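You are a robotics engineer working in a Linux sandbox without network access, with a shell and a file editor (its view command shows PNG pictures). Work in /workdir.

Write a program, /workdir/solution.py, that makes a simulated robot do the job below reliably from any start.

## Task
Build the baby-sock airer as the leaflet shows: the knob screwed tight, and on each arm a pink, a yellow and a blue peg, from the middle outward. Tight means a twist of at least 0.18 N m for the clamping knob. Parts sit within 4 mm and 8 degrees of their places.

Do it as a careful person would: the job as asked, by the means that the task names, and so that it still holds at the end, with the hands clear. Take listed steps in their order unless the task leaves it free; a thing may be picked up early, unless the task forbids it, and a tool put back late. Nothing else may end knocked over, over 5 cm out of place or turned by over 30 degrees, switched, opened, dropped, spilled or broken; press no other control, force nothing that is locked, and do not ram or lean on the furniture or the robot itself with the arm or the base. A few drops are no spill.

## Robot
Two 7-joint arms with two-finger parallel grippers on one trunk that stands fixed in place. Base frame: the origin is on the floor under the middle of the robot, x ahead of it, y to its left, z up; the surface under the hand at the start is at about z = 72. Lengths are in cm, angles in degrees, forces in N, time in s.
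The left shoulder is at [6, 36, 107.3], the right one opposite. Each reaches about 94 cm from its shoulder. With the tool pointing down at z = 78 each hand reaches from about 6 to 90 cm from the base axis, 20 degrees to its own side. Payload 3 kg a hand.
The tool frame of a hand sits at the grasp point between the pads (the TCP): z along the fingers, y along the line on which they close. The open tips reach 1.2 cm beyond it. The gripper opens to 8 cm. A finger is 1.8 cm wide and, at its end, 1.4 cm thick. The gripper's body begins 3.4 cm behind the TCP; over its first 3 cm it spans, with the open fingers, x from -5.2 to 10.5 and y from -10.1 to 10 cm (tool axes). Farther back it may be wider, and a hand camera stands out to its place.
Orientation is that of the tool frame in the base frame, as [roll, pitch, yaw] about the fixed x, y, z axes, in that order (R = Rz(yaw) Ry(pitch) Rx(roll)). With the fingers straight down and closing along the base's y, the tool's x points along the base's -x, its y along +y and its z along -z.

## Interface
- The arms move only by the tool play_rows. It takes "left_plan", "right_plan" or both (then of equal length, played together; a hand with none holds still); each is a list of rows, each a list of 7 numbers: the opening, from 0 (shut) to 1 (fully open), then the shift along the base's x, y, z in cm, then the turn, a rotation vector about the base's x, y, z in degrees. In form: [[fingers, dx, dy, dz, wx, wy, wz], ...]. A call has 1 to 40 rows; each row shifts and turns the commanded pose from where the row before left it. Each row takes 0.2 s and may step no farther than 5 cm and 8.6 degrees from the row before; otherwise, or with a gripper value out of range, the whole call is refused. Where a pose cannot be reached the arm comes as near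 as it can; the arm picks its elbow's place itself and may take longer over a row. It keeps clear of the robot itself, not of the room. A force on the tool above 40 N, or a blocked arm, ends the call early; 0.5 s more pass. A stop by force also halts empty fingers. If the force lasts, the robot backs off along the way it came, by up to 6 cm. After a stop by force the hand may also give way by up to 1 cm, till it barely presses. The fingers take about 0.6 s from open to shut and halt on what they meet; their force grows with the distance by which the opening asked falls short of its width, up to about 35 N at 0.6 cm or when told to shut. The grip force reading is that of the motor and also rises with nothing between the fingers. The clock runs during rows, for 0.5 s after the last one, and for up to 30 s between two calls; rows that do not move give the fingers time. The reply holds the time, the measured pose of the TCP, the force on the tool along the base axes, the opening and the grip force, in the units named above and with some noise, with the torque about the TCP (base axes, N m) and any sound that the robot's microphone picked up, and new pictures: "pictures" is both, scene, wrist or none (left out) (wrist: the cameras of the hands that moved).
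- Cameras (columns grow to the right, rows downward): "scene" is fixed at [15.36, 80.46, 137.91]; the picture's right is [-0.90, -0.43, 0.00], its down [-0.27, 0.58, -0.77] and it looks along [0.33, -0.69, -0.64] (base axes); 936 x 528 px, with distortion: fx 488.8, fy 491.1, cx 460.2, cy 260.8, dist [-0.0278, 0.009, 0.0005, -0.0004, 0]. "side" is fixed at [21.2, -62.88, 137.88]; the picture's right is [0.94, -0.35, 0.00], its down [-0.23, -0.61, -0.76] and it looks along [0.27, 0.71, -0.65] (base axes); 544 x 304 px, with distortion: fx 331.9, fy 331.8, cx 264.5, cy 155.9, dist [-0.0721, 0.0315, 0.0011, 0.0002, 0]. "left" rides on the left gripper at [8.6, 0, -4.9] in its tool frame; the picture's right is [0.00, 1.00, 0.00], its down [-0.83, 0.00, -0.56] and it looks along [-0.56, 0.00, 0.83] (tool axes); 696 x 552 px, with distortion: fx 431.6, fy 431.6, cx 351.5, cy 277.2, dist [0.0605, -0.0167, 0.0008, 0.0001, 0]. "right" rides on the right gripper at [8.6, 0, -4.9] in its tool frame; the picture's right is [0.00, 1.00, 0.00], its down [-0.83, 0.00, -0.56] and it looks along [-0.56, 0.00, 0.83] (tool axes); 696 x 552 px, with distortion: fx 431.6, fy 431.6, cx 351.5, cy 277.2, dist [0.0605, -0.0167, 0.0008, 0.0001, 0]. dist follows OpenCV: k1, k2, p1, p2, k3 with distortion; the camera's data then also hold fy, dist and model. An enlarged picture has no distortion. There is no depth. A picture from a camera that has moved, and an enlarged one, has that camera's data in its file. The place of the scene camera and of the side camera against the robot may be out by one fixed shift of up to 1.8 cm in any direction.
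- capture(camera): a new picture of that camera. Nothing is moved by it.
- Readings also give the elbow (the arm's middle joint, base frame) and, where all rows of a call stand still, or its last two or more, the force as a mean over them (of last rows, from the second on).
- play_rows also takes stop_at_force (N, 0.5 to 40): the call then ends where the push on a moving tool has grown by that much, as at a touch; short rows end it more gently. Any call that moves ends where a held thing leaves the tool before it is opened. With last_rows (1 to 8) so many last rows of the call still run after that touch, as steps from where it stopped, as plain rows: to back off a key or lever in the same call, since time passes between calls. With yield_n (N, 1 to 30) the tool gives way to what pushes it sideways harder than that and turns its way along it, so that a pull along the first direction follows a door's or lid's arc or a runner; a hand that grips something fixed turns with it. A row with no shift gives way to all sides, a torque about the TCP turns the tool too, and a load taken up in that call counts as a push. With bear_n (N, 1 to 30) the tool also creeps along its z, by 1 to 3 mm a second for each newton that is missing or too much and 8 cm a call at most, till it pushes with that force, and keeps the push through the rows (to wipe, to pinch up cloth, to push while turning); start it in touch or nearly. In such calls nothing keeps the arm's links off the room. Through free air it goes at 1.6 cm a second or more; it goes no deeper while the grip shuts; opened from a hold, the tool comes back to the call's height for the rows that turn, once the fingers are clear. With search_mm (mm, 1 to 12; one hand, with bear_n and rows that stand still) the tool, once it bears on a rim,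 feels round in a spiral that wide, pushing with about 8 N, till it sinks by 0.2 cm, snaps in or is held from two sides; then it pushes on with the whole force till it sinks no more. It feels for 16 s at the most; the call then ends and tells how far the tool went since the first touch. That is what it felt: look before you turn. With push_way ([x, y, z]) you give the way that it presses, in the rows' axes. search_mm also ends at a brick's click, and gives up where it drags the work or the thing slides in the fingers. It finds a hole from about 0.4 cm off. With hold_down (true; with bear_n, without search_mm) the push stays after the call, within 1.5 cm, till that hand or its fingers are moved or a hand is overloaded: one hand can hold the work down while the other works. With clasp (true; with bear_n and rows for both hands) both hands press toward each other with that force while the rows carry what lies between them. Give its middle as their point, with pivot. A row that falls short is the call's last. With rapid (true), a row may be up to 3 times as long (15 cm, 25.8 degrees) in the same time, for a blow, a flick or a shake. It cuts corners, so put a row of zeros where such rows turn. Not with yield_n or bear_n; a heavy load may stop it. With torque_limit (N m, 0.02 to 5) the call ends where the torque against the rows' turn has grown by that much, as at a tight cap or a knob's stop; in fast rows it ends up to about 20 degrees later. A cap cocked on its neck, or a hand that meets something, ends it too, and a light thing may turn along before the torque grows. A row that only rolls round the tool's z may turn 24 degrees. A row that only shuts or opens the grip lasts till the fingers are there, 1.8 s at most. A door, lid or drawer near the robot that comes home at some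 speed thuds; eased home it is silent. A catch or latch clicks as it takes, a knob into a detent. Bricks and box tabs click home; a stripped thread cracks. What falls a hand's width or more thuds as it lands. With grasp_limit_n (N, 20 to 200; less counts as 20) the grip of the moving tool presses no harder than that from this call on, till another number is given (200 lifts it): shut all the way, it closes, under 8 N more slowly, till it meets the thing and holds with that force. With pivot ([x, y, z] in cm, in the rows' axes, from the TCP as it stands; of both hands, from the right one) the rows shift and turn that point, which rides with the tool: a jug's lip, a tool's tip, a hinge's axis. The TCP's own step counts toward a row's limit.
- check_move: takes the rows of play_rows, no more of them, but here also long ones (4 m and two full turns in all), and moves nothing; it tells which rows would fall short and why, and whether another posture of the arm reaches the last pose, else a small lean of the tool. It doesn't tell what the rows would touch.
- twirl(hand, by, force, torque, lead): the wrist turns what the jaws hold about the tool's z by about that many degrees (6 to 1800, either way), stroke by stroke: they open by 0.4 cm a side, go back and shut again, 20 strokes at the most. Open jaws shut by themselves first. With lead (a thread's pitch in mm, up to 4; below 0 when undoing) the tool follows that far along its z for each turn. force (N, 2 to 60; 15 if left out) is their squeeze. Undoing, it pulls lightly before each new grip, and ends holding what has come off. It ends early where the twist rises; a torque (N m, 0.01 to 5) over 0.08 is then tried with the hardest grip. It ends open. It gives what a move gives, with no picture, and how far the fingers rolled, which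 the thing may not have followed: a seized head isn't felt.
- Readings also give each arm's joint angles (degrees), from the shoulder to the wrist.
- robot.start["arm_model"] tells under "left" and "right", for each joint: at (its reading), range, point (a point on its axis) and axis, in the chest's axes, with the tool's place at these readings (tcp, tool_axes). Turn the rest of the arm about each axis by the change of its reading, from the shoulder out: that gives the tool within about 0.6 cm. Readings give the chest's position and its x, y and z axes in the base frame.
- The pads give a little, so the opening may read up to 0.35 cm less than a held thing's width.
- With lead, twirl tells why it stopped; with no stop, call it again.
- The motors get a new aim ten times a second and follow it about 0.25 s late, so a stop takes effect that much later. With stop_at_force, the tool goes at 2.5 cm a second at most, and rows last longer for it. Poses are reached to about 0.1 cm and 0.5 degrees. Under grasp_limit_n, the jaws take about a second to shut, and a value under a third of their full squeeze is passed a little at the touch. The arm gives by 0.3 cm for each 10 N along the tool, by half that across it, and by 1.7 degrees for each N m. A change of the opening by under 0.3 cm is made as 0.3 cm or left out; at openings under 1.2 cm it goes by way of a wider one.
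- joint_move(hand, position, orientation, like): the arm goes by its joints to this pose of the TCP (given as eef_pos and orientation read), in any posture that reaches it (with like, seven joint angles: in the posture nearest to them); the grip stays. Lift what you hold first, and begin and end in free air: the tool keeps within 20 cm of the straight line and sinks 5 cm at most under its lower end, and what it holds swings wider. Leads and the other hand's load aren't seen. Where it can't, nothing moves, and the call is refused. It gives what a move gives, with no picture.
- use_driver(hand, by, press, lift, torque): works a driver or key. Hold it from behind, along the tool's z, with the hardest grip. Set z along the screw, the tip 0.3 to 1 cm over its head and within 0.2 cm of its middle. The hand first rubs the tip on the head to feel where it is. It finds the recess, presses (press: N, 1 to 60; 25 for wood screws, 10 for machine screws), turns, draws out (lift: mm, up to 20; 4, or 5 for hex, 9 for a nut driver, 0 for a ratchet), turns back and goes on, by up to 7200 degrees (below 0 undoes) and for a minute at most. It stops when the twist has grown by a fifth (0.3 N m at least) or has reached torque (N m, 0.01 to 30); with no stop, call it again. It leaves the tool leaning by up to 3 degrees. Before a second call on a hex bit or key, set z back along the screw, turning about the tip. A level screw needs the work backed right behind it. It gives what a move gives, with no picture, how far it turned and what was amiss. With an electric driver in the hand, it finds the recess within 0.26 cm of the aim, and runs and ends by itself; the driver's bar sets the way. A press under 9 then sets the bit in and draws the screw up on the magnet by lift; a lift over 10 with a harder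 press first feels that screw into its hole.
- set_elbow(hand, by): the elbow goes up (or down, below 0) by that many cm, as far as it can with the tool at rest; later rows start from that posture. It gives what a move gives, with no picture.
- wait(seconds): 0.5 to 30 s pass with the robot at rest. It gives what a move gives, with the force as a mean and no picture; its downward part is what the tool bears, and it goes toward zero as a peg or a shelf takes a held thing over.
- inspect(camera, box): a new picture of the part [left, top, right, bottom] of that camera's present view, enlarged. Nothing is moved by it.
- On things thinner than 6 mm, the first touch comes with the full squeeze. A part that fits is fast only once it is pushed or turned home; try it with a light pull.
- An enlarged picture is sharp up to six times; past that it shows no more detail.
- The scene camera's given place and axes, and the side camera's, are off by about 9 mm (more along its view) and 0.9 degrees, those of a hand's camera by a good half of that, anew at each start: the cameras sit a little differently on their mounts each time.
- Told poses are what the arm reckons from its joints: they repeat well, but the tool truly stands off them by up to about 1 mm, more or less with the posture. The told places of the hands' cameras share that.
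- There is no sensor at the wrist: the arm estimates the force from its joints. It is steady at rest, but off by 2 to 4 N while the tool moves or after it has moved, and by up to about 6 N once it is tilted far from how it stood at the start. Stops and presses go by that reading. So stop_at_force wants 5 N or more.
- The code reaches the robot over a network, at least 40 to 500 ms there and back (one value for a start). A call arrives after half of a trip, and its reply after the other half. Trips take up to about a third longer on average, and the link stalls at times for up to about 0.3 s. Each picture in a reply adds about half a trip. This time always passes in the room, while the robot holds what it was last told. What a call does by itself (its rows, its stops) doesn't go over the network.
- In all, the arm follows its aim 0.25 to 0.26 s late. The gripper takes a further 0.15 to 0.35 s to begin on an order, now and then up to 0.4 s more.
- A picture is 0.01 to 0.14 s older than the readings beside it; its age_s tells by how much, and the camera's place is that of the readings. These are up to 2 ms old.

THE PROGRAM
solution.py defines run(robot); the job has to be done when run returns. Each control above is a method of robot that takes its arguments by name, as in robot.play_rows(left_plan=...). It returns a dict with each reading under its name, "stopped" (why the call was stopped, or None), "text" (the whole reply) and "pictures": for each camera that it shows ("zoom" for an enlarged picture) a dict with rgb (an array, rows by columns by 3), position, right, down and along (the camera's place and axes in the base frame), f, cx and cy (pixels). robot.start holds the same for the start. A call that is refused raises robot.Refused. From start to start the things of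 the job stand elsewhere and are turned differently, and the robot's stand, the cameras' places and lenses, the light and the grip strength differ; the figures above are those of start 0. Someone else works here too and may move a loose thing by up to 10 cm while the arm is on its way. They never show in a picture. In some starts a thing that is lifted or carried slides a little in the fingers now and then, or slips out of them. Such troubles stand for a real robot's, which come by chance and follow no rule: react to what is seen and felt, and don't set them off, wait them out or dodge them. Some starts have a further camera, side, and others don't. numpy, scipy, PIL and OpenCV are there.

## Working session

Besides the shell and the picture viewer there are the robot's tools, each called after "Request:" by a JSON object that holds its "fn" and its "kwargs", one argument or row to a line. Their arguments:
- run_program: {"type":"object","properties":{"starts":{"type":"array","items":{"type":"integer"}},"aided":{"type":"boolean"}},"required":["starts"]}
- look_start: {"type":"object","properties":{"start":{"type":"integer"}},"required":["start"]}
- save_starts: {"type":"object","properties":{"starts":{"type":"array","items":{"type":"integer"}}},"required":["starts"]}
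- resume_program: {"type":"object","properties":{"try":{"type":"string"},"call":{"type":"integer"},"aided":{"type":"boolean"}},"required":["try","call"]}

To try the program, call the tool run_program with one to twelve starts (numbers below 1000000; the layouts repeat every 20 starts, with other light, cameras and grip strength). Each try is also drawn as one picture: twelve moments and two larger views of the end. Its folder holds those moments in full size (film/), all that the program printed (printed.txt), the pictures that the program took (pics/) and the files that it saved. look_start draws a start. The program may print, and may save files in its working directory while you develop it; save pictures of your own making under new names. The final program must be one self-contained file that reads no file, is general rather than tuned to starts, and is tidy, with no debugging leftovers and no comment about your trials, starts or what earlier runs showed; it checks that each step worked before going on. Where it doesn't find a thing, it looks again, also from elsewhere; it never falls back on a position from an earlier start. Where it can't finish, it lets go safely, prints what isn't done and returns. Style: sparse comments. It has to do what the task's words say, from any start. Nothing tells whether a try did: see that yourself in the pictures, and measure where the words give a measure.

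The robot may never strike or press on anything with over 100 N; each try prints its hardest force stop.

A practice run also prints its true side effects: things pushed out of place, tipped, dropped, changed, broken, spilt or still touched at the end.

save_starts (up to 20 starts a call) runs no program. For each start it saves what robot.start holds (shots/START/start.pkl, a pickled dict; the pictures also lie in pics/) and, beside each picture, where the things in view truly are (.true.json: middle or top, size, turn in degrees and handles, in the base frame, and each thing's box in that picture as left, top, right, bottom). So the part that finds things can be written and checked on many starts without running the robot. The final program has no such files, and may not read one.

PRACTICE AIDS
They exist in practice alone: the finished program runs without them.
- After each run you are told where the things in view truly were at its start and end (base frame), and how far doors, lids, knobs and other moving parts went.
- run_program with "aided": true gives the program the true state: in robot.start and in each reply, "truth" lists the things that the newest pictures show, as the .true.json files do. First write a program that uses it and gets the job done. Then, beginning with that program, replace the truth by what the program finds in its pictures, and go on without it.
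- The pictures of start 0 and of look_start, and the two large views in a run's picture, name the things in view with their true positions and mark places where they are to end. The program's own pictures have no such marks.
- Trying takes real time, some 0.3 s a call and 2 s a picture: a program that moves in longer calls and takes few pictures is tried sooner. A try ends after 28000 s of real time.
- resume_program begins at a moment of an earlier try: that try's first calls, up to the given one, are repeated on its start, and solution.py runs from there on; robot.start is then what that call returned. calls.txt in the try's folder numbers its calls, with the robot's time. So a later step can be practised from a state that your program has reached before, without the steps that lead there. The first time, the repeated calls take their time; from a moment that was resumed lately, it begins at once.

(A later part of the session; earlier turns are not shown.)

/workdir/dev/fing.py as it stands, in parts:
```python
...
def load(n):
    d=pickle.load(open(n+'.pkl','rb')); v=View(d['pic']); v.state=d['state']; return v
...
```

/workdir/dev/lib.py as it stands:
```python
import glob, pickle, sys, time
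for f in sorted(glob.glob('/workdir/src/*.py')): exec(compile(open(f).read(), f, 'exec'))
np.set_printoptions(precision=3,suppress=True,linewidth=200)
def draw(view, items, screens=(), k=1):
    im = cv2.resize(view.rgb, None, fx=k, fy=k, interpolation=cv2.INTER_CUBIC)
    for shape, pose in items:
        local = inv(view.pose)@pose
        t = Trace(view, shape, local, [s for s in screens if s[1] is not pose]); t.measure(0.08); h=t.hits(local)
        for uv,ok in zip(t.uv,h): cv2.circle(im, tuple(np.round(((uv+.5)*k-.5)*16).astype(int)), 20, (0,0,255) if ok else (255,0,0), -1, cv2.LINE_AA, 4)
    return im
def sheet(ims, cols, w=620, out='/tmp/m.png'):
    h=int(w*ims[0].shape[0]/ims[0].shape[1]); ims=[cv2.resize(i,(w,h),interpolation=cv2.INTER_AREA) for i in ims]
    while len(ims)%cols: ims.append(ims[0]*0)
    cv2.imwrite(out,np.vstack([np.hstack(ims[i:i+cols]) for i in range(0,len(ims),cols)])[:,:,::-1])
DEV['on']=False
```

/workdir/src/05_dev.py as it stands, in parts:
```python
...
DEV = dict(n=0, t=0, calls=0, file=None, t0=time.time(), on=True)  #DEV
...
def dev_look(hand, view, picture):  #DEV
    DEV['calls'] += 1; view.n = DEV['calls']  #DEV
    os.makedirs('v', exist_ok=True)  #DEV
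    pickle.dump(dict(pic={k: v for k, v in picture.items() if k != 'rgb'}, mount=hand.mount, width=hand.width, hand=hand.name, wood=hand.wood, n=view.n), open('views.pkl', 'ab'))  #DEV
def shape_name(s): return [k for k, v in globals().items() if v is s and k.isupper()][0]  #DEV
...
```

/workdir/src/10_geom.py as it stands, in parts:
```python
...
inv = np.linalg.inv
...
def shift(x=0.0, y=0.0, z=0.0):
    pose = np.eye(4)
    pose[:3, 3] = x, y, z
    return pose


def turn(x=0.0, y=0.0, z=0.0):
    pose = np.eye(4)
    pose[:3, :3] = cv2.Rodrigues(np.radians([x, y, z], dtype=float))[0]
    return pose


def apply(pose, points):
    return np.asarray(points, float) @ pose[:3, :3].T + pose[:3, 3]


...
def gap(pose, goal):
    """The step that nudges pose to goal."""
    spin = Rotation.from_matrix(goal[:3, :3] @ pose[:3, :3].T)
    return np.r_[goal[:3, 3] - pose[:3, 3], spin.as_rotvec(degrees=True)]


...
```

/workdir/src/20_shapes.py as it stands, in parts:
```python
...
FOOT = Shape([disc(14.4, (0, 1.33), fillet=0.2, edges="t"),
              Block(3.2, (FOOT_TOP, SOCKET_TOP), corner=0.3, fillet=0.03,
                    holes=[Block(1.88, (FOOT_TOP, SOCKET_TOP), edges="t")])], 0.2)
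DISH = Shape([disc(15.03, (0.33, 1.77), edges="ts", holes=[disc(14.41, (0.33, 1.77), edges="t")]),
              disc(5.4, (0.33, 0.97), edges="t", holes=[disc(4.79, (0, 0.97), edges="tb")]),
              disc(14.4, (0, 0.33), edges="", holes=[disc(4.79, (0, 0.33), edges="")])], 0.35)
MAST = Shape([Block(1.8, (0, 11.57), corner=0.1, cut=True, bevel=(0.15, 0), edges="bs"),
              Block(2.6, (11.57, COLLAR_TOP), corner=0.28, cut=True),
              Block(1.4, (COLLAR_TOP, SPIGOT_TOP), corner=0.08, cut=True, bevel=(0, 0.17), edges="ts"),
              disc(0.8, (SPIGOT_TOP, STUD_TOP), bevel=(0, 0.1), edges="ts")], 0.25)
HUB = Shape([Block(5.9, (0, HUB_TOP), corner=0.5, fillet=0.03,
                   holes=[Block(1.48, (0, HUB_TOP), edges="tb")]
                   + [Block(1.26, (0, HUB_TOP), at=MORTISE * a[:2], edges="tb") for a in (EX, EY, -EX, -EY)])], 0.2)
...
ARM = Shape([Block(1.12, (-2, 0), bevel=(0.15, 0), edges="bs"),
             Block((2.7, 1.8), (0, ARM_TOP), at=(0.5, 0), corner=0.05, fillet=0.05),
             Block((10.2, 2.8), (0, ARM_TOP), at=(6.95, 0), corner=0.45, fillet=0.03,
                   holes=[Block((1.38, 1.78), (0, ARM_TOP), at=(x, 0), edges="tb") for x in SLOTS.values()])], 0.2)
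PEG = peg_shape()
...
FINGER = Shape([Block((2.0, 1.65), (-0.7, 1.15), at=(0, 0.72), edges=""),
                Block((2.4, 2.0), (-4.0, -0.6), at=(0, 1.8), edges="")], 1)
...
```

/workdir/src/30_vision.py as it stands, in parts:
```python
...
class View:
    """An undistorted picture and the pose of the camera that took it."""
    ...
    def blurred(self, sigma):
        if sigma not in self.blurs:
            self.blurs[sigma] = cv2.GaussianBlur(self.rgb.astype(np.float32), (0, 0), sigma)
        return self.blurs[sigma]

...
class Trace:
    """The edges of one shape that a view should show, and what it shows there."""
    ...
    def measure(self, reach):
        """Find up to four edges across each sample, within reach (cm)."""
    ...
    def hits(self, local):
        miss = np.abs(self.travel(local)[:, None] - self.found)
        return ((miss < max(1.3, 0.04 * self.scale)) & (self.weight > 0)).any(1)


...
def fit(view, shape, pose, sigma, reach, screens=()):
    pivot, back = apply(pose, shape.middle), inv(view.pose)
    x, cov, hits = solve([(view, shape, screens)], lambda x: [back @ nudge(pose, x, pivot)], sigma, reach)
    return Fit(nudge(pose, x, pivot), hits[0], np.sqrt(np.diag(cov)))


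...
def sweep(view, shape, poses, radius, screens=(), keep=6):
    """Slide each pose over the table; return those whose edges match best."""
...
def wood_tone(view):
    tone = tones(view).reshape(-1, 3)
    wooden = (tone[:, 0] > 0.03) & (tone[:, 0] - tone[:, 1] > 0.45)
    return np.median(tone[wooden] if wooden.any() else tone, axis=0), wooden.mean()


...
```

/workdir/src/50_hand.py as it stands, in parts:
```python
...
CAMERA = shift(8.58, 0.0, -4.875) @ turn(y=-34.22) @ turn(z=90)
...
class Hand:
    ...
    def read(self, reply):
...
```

```bash
cd /workdir && grep -v 'detect' runs/006_start0/log.txt | cut -c1-230; echo; grep -E 'part (foot|dish|mast|hub|knob)|calib|fit.* dish|choose' runs/006_start2/log.txt | cut -c1-230
```

```text
[1 2]     . play_ l 6 [ 53.59  30.   116.58] F [ 1.2  0.  -0.5] w 7.99 q [  7   5  -2  96   3 108   6]  
[2 2] calibrate left [ 0.22 -0.37  0.09 -0.03 -0.18 -0.28] [0.] [0.95 0.96]
[3 2] calibrate right [-0.04 -0.01 -0.03 -0.03 -0.02 -0.14] [0.] [0.99 1.  ]
[4 20]     . play_ l 10 [ 37.94  41.86 105.91] F [ 0.9 -0.3  0. ] w 3.03 q [ -8 -36  -6 154   5  69  50]  
[7 24]     . play_ l 15 [ 36.65  50.95 105.94] F [ 0.9  0.2 -0.3] w 7.03 q [  7 -39 -26 152 -26  70 -53]  
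[9 24] calibrate left [ 0.21 -0.36  0.07  0.08 -0.15 -0.27] [-0.04] [0.95 0.96 1.   1.   0.95 0.94 0.8  0.92 0.92 0.86 0.85 0.   0.8  0.86 0.94]
[9 24] calibrate right [-0.04 -0.01 -0.04  0.02  0.02 -0.18] [-0.] [0.99 1.   1.   1.   1.   1.   0.95 0.99 0.93 0.99 0.94 0.96 0.97 0.97 0.81 1.   0.97 0.88 0.96 0.9  0.  ]
[9 24]   fit 3 rack share 0.86 of 166 moved [-0.   -0.03 -0.3  -0.08  0.31 -0.25] at [ 43.52 -20.    75.04]
[9 24] part foot [46.97  9.35 74.27] 70.0 0.1
[9 24] part dish [46.34 44.14 73.38] -0.0 0.1
[9 24] part hub [33.9  49.52 73.56] 83.2 0.0
[9 24] part knob [51.41 32.25 73.04] 0.0 0.5
[9 24] part arm [ 50.31 -11.43  74.42] -3.7 0.2
[9 24] part arm [ 49.92 -17.43  74.41] -3.7 0.1
[9 24] part arm [ 49.15 -29.43  74.39] -3.7 0.1
[9 24] part arm [ 49.54 -23.44  74.4 ] -3.7 0.1
[9 24] part pink peg [ 32.71 -17.24  76.29] 86.2 0.0
[9 24] part pink peg [ 38.32 -17.73  76.31] 86.2 0.0
[9 24] part pink peg [ 37.53 -29.44  76.47] 86.2 0.0
[9 24] part yellow peg [ 38.54 -13.66  76.2 ] 86.2 0.0
[9 24] part yellow peg [ 32.92 -13.34  76.26] 86.2 0.0
[9 24] part yellow peg [ 32.21 -25.33  76.3 ] 86.2 0.0
[9 24] part yellow peg [ 37.83 -25.69  76.3 ] 86.2 0.0
[9 24] part blue peg [33.16 -9.3  76.34] 86.2 0.0
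[9 24] part blue peg [ 38.13 -21.7   76.34] 86.2 0.0
[9 24] part blue peg [ 32.42 -21.28  76.36] 86.2 0.0
[9 24] part blue peg [38.89 -9.59 76.36] 86.2 0.0
[9 24] part pink peg [ 31.96 -29.32  76.38] 86.2 0.0
[9 24] part mast [49.57 76.2  80.93] 74.6 0.1
[9 24] ===== dish
[9 24] choose dish left 0.19 lean 0 yaw 150 back 0
[10 33]     . play_ r 9 [ 42.03 -50.06 107.98] F [0.4 0.9 0.6] w 6.99 q [ -6 -30 -14 146  -8  63 -15]  
[11 36]     . play_ l 13 [46.26 44.16 81.2 ] F [ 0.6 -0.2  0. ] w 6.73 q [ 13  12 -21 153  16  16 -52]  
[12 36]   fit 12 dish share 0.99 of 380 moved [-0.06 -0.03  0.06 -0.12  0.03 -0.  ] at [46.28 44.11 73.44]
[13 40]     . play_ l 15 [46.23 44.12 74.3 ] F [0.8 0.2 0.2] w 6.73 q [  3  26  -8 149  30   7 -64]  
[13 40]   grasp miss [ 0.05 -0.01 -0.03 -0.14 -0.01 -0.2 ]
[14 41]     . play_ l 1 [46.24 44.1  74.31] F [ 1.4 -0.8  0.2] w 5.48 q [  3  26  -8 149  30   7 -64]  
[15 45]     . play_ l 16 [46.98  9.4  87.38] F [-0.1 -0.5 -0.5] w 5.48 q [ 39  10  -6 140   2  30 -18]  
[16 45]   fit 16 dish share 0.94 of 168 moved [ 0.01 -0.    0.    0.01  0.26 -0.  ] at [47.03  9.43 86.52]
[16 45]   fit 16 foot share 0.96 of 24 moved [ 0.01 -0.2  -0.   -0.03 -0.01  0.  ] at [46.99  9.16 74.27]
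[17 47]     . play_ l 6 [46.86  9.21 78.84] F [-0.3 -1.   0. ] w 5.48 q [ 40  23  -6 138   7  19 -22]  
[17 47]   line up [-0.11 -0.02  3.52]
[18 48]     . play_ l 1 [47.    9.15 78.74] F [-0.3 -0.4  0.1] w 5.48 q [ 40  23  -6 138   7  19 -21]  
[18 48]   line up [ 0.05 -0.02  3.42]
[19 49]     . play_ l 1 [46.93  9.19 78.66] F [-0.3 -0.2  0. ] w 5.48 q [ 40  23  -5 138   7  18 -22]  
[19 49]   line up [-0.02 -0.02  3.34]
[20 52]     . play_ l 12 [46.97  9.16 75.42] F [-0.6 -0.1  0.2] w 5.48 q [ 38  29  -4 137   8  14 -23] stopped in row 12 (left hand): the force on the tool changed by as much as  
[20 52]   lower [ 0.03 -0.02  0.1 ] [-0.6 -0.1  0.2]
[21 53]     . play_ l 1 [46.97  9.16 75.42] F [-0.4 -0.1  0.3] w 6.47 q [ 38  29  -4 137   8  14 -23]  
[22 54]     . play_ l 4 [47.    9.15 82.43] F [-0.1  1.2  0.5] w 6.47 q [ 40  17  -6 139   5  23 -20]  
[23 54]   fit 23 dish share 0.97 of 328 moved [ 0.06  0.04  0.08  0.11 -0.04  0.  ] at [47.04  9.19 74.53]
[23 54]   seated [ 0.05 -0.04  0.08  0.   -0.12 -0.  ] 0.97
[23 54] ===== mast
[23 54] choose mast left 0.3 lean 0 yaw 90 back 0
[24 59]     . play_ l 19 [49.53 76.22 93.63] F [ 1.1 -0.8  0.4] w 2.66 q [ -3  23 -41 116  20  49 -72]  
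[25 59]   fit 25 mast share 0.38 of 319 moved [-0.06 -0.06  0.01 -0.05  0.05 -0.24] at [49.51 76.14 80.94]
[25 59] Not finished: the mast is not where it was

[2 2] calibrate left [ 0.58 -0.15 -1.1  -0.15 -0.14 -0.29] [0.] [0.99 1.  ]
[2 2]   fit 2 detect dish share 0.79 of 383 moved [ 0.03 -0.12  0.13  0.13  1.26  0.  ] at [45.39 36.06 73.52]
[3 2] calibrate right [ 0.25 -0.04  1.1   0.02  0.22  0.48] [0.] [0.93 0.88]
[9 22] calibrate left [ 0.53 -0.25 -1.05 -0.76  0.06 -0.32] [0.03] [0.99 0.99 1.   1.   1.   1.   0.79 0.85 0.9  0.85 0.9  0.   0.8  0.89 0.91]
[9 22] calibrate right [ 0.21 -0.02  1.09  0.19  0.4   0.42] [0.08] [0.92 0.9  0.95 1.   0.95 0.96 0.98 0.96 0.8  0.74 0.91 0.95 0.92 0.94 0.74 0.98 0.93 0.87 0.91 0.76 0.  ]
[9 22] part foot [45.59 -2.92 74.33] 38.6 0.1
[9 22] part dish [45.86 36.05 73.32] 0.0 0.2
[9 22] part hub [31.84 35.17 73.65] 5.6 0.1
[9 22] part knob [51.04 24.57 73.72] 0.0 0.6
[9 22] part mast [49.64 68.71 80.86] 73.9 0.8
[9 22] choose dish left 0.1 lean 0 yaw 150 back 0
[12 37]   fit 12 dish share 0.39 of 380 moved [ 0.06  0.27  0.05 -0.06 -0.26  0.  ] at [45.92 36.32 73.38]
```

```bash
cd /workdir && cat >> dev/lib.py <<'E'
import json, re
def loadall(f):
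    out=[]
    with open(f,'rb') as h:
        while True:
            try: out.append(pickle.load(h))
            except EOFError: return out
class FakeHand: pass
def run_views(run):
    vs={}
    for d in loadall(f'/workdir/runs/{run}/views.pkl'):
        vs[d['n']]=d
    return vs
def get_view(run,n,mount=None):
    d=run_views(run)[n]
    f=[g for g in glob.glob(f'/workdir/runs/{run}/pics/{n:03d}_*.png')][0]
    pic=dict(d['pic']); pic['rgb']=cv2.imread(f)[:,:,::-1]
    v=View(pic,d['mount'] if mount is None else mount); v.n=n; v.width=d['width']; v.age=pic.get('age_s')
    v.hand=FakeHand(); v.hand.name=d['hand']; v.hand.wood=d['wood'] if d['wood'] is not None else wood_tone(v)[0]
    v.tool=v.told@inv(CAMERA); v.fingers=[(FINGER, v.tool @ turn(z=a) @ shift(y=v.width / 2)) for a in (0, 180)]
    return v
def show_fits(run, ns, cols=2, w=700):
    fits=loadall(f'/workdir/runs/{run}/fits.pkl'); ims=[]
    for n in ns:
        v=get_view(run,n); im=v.rgb.copy()
        for f in fits:
            if f['n']==n:
                v.pose=f['cam']; keep=v.rgb; v.blurred(0.7)
                local=inv(v.pose)@f['pose']; t=Trace(v,globals()[f['shape']],local,[(globals()[s],p) for s,p in f['screens']]); t.measure(0.08); h=t.hits(local)
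                for uv,ok in zip(t.uv,h): cv2.circle(im, tuple(np.round(uv*16).astype(int)), 20, (0,0,255) if ok else (255,0,0), -1, cv2.LINE_AA, 4)
        cv2.putText(im,str(n),(8,28),0,0.9,(0,0,0),2); ims.append(im)
    sheet(ims,cols,w)
E
cat > dev/sf.py <<'E'
exec(open('/workdir/dev/lib.py').read())
ns=[int(a) for a in sys.argv[2:]]
show_fits(sys.argv[1],ns,1 if len(ns)==1 else 2 if len(ns)<5 else 3,696 if len(ns)<5 else 520)
E
python3 dev/sf.py 006_start2 2 5 8 12; python3 - <<'E'
exec(open('/workdir/dev/lib.py').read())
for r in ('006_start0','006_start2'):
  for n in run_views(r):
    v=get_view(r,n); print(n,v.hand.name,v.tool[:3,3],v.age)
E
grep play_ runs/006_start2/log.txt; cat runs/006_start2/calls.txt | cut -c1-200
```

```text
2 left [ 53.616  30.028 116.62 ] 0.027
3 right [ 53.625 -19.895 116.537] 0.028
[1 2]     . play_ l 9 [ 53.58  29.98 116.57] F [-1.   1.1 -0.8] w 7.99 q [ 10   5  -5  96   3 108   6]  
[4 17]     . play_ l 10 [ 35.98  30.69 106.27] F [ 0.4  0.5 -0.3] w 3.02 q [  2 -43   2 158  12  69  64]  
[7 22]     . play_ l 15 [ 34.77  39.76 106.23] F [-0.8 -0.4  1.2] w 7.03 q [ 20 -47 -20 157 -22  76 -36]  
[10 34]     . play_ r 9 [ 42.   -50.15 108.08] F [-0.6  1.3 -0.9] w 7.03 q [-15 -29  -6 146  -3  63 -19]  
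[11 37]     . play_ l 13 [45.79 36.04 81.19] F [-2.2 -0.4 -0.1] w 6.72 q [ 24  11 -21 156  14  15 -40]  
1 2.5 s play_rows
2 2.8 s capture
3 7.5 s capture
4 17.1 s play_rows
5 17.3 s capture
6 17.8 s capture
7 21.7 s play_rows
8 22.0 s capture
9 22.4 s capture
10 33.5 s play_rows
11 36.9 s play_rows
12 37.2 s captureTraceback (most recent call last):
  File "/workdir/dev/sf.py", line 3, in <module>
    show_fits(sys.argv[1],ns,1 if len(ns)==1 else 2 if len(ns)<5 else 3,696 if len(ns)<5 else 520)
    ~~~~~~~~~^^^^^^^^^^^^^^^^^^^^^^^^^^^^^^^^^^^^^^^^^^^^^^^^^^^^^^^^^^^^^^^^^^^^^^^^^^^^^^^^^^^^^
  File "<string>", line 40, in show_fits
  File "<string>", line 31, in get_view
IndexError: list index out of range
Traceback (most recent call last):
  File "<stdin>", line 4, in <module>
  File "<string>", line 31, in get_view
IndexError: list index out of range
```

View /tmp/m.png

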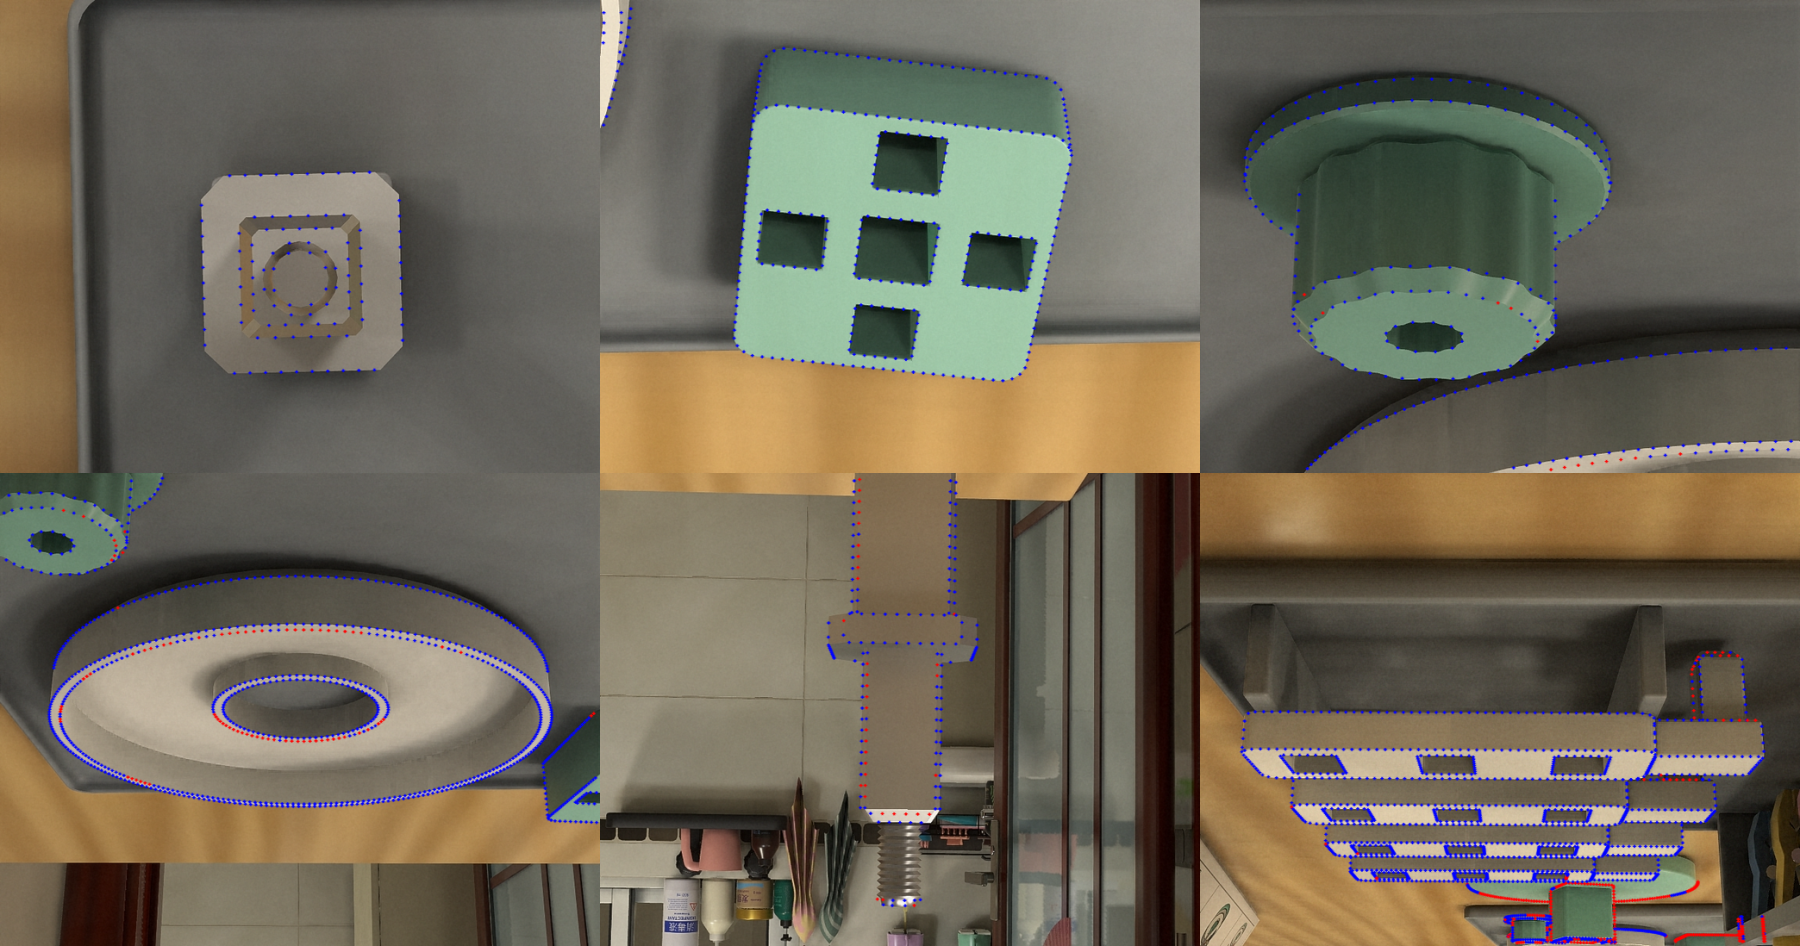

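```bash
cd /workdir && ls runs/006_start2 runs/006_start2/pics runs/006_start0/pics; cat runs/006_start0/calls.txt | tr '\n' ';'
```

```text
runs/006_start0/pics:
000_left.json
000_left.png
000_right.json
000_right.png
000_scene.json
000_scene.png
000_side.json
000_side.png
002_left.json
002_left.png
003_right.json
003_right.png
007_left.json
007_left.png
008_right.json
008_right.png
010_left.json
010_left.png
011_right.json
011_right.png
015_left.json
015_left.png
021_left.json
021_left.png
029_left.json
029_left.png
032_zoom.json
032_zoom.png

runs/006_start2:
calls.txt
film
film.png
fits.pkl
log.txt
pics
printed.txt
solution.py
v
views.pkl

runs/006_start2/pics:
000_left.json
000_left.png
000_right.json
000_right.png
000_scene.json
000_scene.png
000_side.json
000_side.png
002_left.json
002_left.png
003_right.json
003_right.png
007_left.json
007_left.png
008_right.json
008_right.png
010_left.json
010_left.png
011_right.json
011_right.png
016_left.json
016_left.png
1 1.8 s play_rows;2 1.9 s capture;3 6.5 s capture;4 20.0 s play_rows;5 20.1 s capture;6 20.2 s capture;7 23.8 s play_rows;8 23.9 s capture;9 24.0 s capture;10 32.8 s play_rows;11 36.0 s play_rows;12 36.0 s capture;13 39.7 s play_rows;14 41.3 s play_rows;15 45.1 s play_rows;16 45.2 s capture;17 47.0 s play_rows;18 47.8 s play_rows;19 48.6 s play_rows;20 51.7 s play_rows;21 52.7 s play_rows;22 54.1 s play_rows;23 54.1 s capture;24 58.7 s play_rows;25 58.8 s inspect;
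```

```bash
cd /workdir && python3 - <<'E'
s=open('dev/lib.py').read()
s=s.replace("""    f=[g for g in glob.glob(f'/workdir/runs/{run}/pics/{n:03d}_*.png')][0]
""","""    fs=sorted((g for g in glob.glob(f'/workdir/runs/{run}/pics/*.png')), key=lambda g:int(g.split('/')[-1].split('_')[0]))
    ns=list(run_views(run)); f=fs[-len(ns):][ns.index(n)]
""")
open('dev/lib.py','w').write(s)
s=open('src/05_dev.py').read()
s=s.replace("    os.makedirs('v', exist_ok=True)  #DEV\n","")
open('src/05_dev.py','w').write(s)
E
python3 dev/sf.py 006_start2 2 5 8 12; python3 - <<'E'
exec(open('/workdir/dev/lib.py').read())
for r in ('006_start0','006_start2'):
  for n in run_views(r):
    v=get_view(r,n); print(n,v.hand.name,v.tool[:3,3],v.age)
E
```

```text
2 left [ 53.616  30.028 116.62 ] 0.027
3 right [ 53.625 -19.895 116.537] 0.028
5 left [ 37.989  41.916 105.924] 0.047
6 right [ 48.502 -23.194 100.294] 0.044
8 left [ 36.709  51.031 105.96 ] 0.051
9 right [ 47.817 -17.922 100.276] 0.038
12 left [46.298 44.218 81.22 ] 0.037
16 left [47.004  9.453 87.392] 0.026
23 left [47.02   9.222 82.444] 0.03
25 left [49.565 76.278 93.655] 0.048
2 left [ 53.54   29.942 116.592] 0.038
3 right [ 53.5   -20.129 116.576] 0.042
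5 left [ 35.978  30.634 106.29 ] 0.036
6 right [ 47.769 -35.014 100.523] 0.023
8 left [ 34.716  39.736 106.232] 0.031
9 right [ 47.069 -29.725 100.537] 0.031
12 left [45.709 36.022 81.217] 0.029
```

View /tmp/m.png

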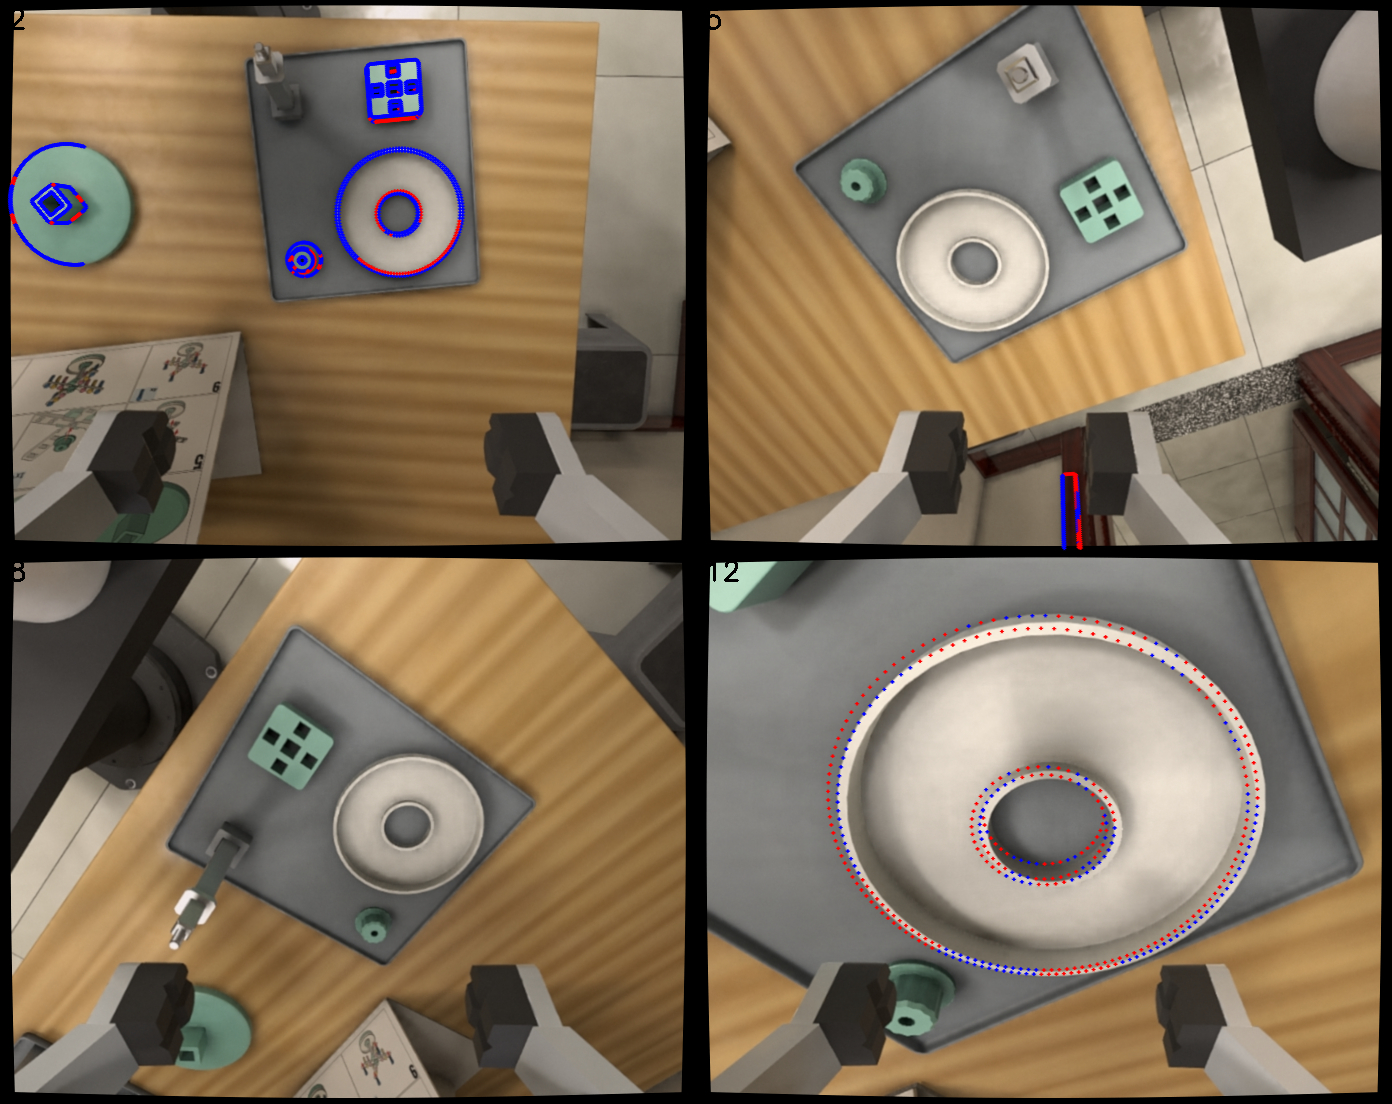

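```bash
cd /workdir && cat dev/fing.py | head -40; python3 -c "
import json,glob
print(glob.glob('shots/2/*')+glob.glob('shots/2/pics/*'))
d=json.load(open(glob.glob('shots/2/pics/*left*true*')[0])); print(json.dumps(d)[:1500])"
```

```text
exec(open('/workdir/dev/lib.py').read())
import json
NOM=shift(8.6,0,-4.87); NOM[:3,:3]=np.array([[0,1,0],[-0.8269,0,-0.5623],[-0.5623,0,0.8269]]).T
NOM[:3,:3]=Rotation.from_matrix(NOM[:3,:3]).as_matrix()
def load(n):
    d=pickle.load(open(n+'.pkl','rb')); v=View(d['pic']); v.state=d['state']; return v
v=load('runs/005_start0/f2r'); w=v.state['right_gripper_width']
def bp(uv,axis,val,s):
    d=NOM[:3,:3]@np.r_[(np.array(uv)-v.centre)/v.f,1]; c=NOM[:3,3]; p=c+d*(val-c[axis])/d[axis]; p[1]-=s*w/2; return p
LN=[]
for s,(At,Ap,Bn,Bf,Ci,Di,Do,Et,Ep,F0,F1) in ((-1,[(187,302),(164,436),(164,436),(194,530),(272,529),(276,297),(144,295),(138,305),(107,437),(154,440),(10,548)]),(1,[(515,304),(543,438),(532,439),(508,531),(428,530),(424,297),(562,298),(566,305),(597,440),(542,442),(688,548)])):
    LN+=[[bp(At,0,.87,s),bp(Ap,0,.87,s)],[bp(Bn,0,.87,s),bp(Bf,0,-.87,s)],[bp(Bf,0,-.87,s),bp(Ci,0,-.87,s)],[bp(Di,0,.8,s),bp(Do,0,.8,s)],[bp(Et,0,.87,s),bp(Ep,0,.87,s)],[bp(F0,0,.87,s),bp(F1,0,1.0,s)]]
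LN=np.array(LN); 
def truth(i):
    seen={}
    for f in glob.glob(f'shots/{i%20}/pics/*.true.json'):
        for t in json.load(open(f))['things']: seen[(t['name'],tuple(t['centre']))]=t
    out=[]
    for t in seen.values():
        x,y,z=t['centre']; n=t['name']; r=turn(z=t['yaw'])
        if 'foot' in n: out.append((FOOT,shift(x,y,72)@r))
        if 'dish' in n: out.append((DISH,shift(x,y,72.5)@r))
        if 'mast' in n: out.append((MAST,shift(x,y,72.5)@r))
        if 'hub' in n: out.append((HUB,shift(x,y,72.5)@r))
        if ' arm' in n: out.append((ARM,shift(x,y,74.9)@r@shift(-5.6)))
        if 'peg' in n: out.append((PEG,shift(x,y,78.7)@r))
    return out
def fshape(l): return Shape([Block(0.01,(-9,-8.99),edges='')],0.06,sum([stroke(a,b,n:=unit(np.cross(b-a,np.cross(b-a,a-NOM[:3,3]))),unit(-n+0.05*np.cross(unit(b-a),n)),0.06) for a,b in l],[]))
FB=Shape([Block((2.0,1.7),(-0.7,1.3),at=(0,.75),edges=''),Block((2.3,2.2),(-4,-0.6),at=(0,1.8),edges='')],1)
if __name__=='__main__':
  data=[]
  for st in (0,4,18,39):
    for h in ('left','right'):
        V=[load(f'runs/005_start{st}/s{i}{h[0]}') for i in range(3)]
        th=[t for t in truth(st) if t[0] is not PEG and (t[0] is FOOT or (t[0] is ARM)==(h=='right'))]
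        def scr(v):
            T=v.told@inv(NOM); w=v.state[h+'_gripper_width']; return [(FB,T@turn(z=a)@shift(y=w/2)) for a in (0,180)]
        pairs=[(v,s,scr(v)+[q for q in th if q[1] is not p]) for v in V for s,p in th]
        def loc(x):
            m=nudge(np.eye(4),x[:6]); return [inv(v.told@m)@nudge(p,np.r_[x[6+3*j:8+3*j],0,0,0,x[8+3*j]]) for v in V for j,(s,p) in enumerate(th)]
['shots/2/start.pkl', 'shots/2/pics', 'shots/2/pics/000_scene.png', 'shots/2/pics/000_left.json', 'shots/2/pics/000_left.png', 'shots/2/pics/000_side.true.json', 'shots/2/pics/000_scene.json', 'shots/2/pics/000_scene.true.json', 'shots/2/pics/000_right.true.json', 'shots/2/pics/000_right.png', 'shots/2/pics/000_left.true.json', 'shots/2/pics/000_side.json', 'shots/2/pics/000_right.json', 'shots/2/pics/000_side.png']
{"time_s": 0.0, "things": [{"name": "weighted airer foot", "centre": [45.8, -2.9, 74.3], "size": [14.4, 14.4, 4.6], "yaw": 129.0, "tilt": 0, "foot_top_z": [72.0, 76.6], "box": [166, -3, 373, 68]}, {"name": "drip dish", "centre": [46.3, 36.5, 73.4], "size": [15.1, 15.1, 1.8], "yaw": -84.0, "tilt": 0, "foot_top_z": [72.5, 74.3]}, {"name": "square mast", "centre": [33.7, 23.1, 80.8], "size": [2.6, 2.6, 16.7], "yaw": -84.0, "tilt": 0, "foot_top_z": [72.5, 89.2]}, {"name": "square hub", "centre": [32.3, 35.5, 73.6], "size": [5.9, 5.9, 2.2], "yaw": -84.0, "tilt": 0, "foot_top_z": [72.5, 74.7]}, {"name": "airer arm", "centre": [49.5, -22.9, 74.4], "size": [12.9, 2.8, 3.0], "yaw": -2.0, "tilt": 0, "foot_top_z": [72.9, 75.9]}, {"name": "pink hanging peg", "centre": [32.1, -29.3, 76.4], "size": [2.2, 2.2, 7.1], "yaw": -92.0, "tilt": 0, "foot_top_z": [72.9, 80.0]}, {"name": "yellow hanging peg", "centre": [37.8, -25.5, 76.4], "size": [2.2, 2.2, 7.1], "yaw": -92.0, "tilt": 0, "foot_top_z":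 [72.9, 80.0]}, {"name": "blue hanging peg", "centre": [32.4, -21.3, 76.4], "size": [2.2, 2.2, 7.1], "yaw": -92.0, "tilt": 0, "foot_top_z": [72.9, 80.0]}, {"name": "airer arm", "centre": [49.3, -28.9, 74.4], "size": [12.9, 2.8, 3.0], "yaw": -2.0, "tilt": 0, "foot_top_z": [72.9, 75.9]}, {"name": "pink hanging peg", "centre": [31.6, -41.3, 76.4], "size": [2.2, 2.2, 7.1], "yaw": -92.0, "tilt": 0, "foot_top_z": [72.9, 80.0]}, {"name": "yellow hanging peg", "centre": [37.4, -37.5, 76.4], "size": [2.2, 2.2, 7
```

```bash
cd /workdir && cat >> dev/lib.py <<'E'
def truth(i):
    seen={}
    for f in glob.glob(f'/workdir/shots/{i%20}/pics/*.true.json'):
        for t in json.load(open(f))['things']: seen[(t['name'],tuple(t['centre']))]=t
    out=[]
    for t in seen.values():
        x,y,z=t['centre']; n=t['name']; r=turn(z=t['yaw'])
        if 'foot' in n: out.append((FOOT,shift(x,y,72)@r))
        if 'dish' in n: out.append((DISH,shift(x,y,72.5)@r))
        if 'mast' in n: out.append((MAST,shift(x,y,72.5)@r))
        if 'hub' in n: out.append((HUB,shift(x,y,72.5)@r))
        if ' arm' in n: out.append((ARM,shift(x,y,74.9)@r@shift(-5.6)))
        if 'peg' in n: out.append((PEG,shift(x,y,78.7)@r))
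    return out
E
python3 - <<'E'
exec(open('/workdir/dev/lib.py').read())
for r,st,ns in (('006_start2',2,(2,5,8,12)),('006_start2',2,(3,6,9)),('006_start0',0,(2,5,8,12)),('006_start0',0,(3,6,9))):
  th=truth(st); V=[get_view(r,n) for n in ns]; m=run_views(r)[ns[1]]['mount']
  print(r,gap(np.eye(4),m))
  for v in V:
    v.pose=v.told@m; out=[]
    for s,p in th:
        if s is PEG: continue
        scr=v.fingers+[q for q in th if q[1] is not p]
        g=sweep(v,s,[p],1.2,scr,1)
        if not g: continue
        f=fit(v,s,g[0],(1,1,.01,.01,.01,1),0.3,scr)
        if f.share>.6: out.append(f"{shape_name(s)} {(apply(f.pose,s.middle)-apply(p,s.middle))[:2].round(2)}")
    print('  ',v.n,' '.join(out))
E
```

```text
006_start2 [ 0.578 -0.149 -1.103 -0.149 -0.144 -0.29 ]
   2 FOOT [-1.17 -0.83] DISH [-0.92 -0.42] MAST [-0.98 -0.37] HUB [-1.06 -0.28]
   5 DISH [-0.48 -1.01] MAST [-0.42 -0.62] HUB [-0.48 -0.81]
   8 FOOT [-1.08 -0.19] DISH [-0.8  -0.26] MAST [-0.64 -0.27] HUB [-0.77 -0.19]
   12 DISH [-0.19  0.03]
006_start2 [ 0.248 -0.04   1.103  0.02   0.219  0.478]
   3 FOOT [-0.05 -0.09] ARM [-0.01 -0.1 ] ARM [-0.02 -0.14] ARM [ 0.05 -0.13]
   6 FOOT [-0.12  0.02] ARM [-0.07 -0.05] ARM [-0.09 -0.07] ARM [-0.   -0.05]
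   9 ARM [-0.05 -0.1 ] ARM [-0.07 -0.14] ARM [ 0.01 -0.12]
006_start0 [ 0.216 -0.372  0.087 -0.027 -0.176 -0.277]
   2 FOOT [0.23 0.03] DISH [0.13 0.11] MAST [0.13 0.02] HUB [0.11 0.05]
   5 DISH [0.1  0.21] HUB [0.06 0.17]
   8 FOOT [ 0.17 -0.06] DISH [0.07 0.11] MAST [ 0.04 -0.04] HUB [0.03 0.09]
   12 DISH [0.01 0.09]
006_start0 [-0.035 -0.011 -0.031 -0.027 -0.021 -0.141]
   3 FOOT [0.11 0.24] ARM [0.04 0.29] ARM [0.05 0.2 ] ARM [0.06 0.2 ]
   6 FOOT [0.15 0.15] ARM [0.05 0.22] ARM [0.06 0.11] ARM [0.07 0.11]
   9 ARM [0.07 0.26] ARM [0.07 0.16] ARM [0.08 0.16]
```

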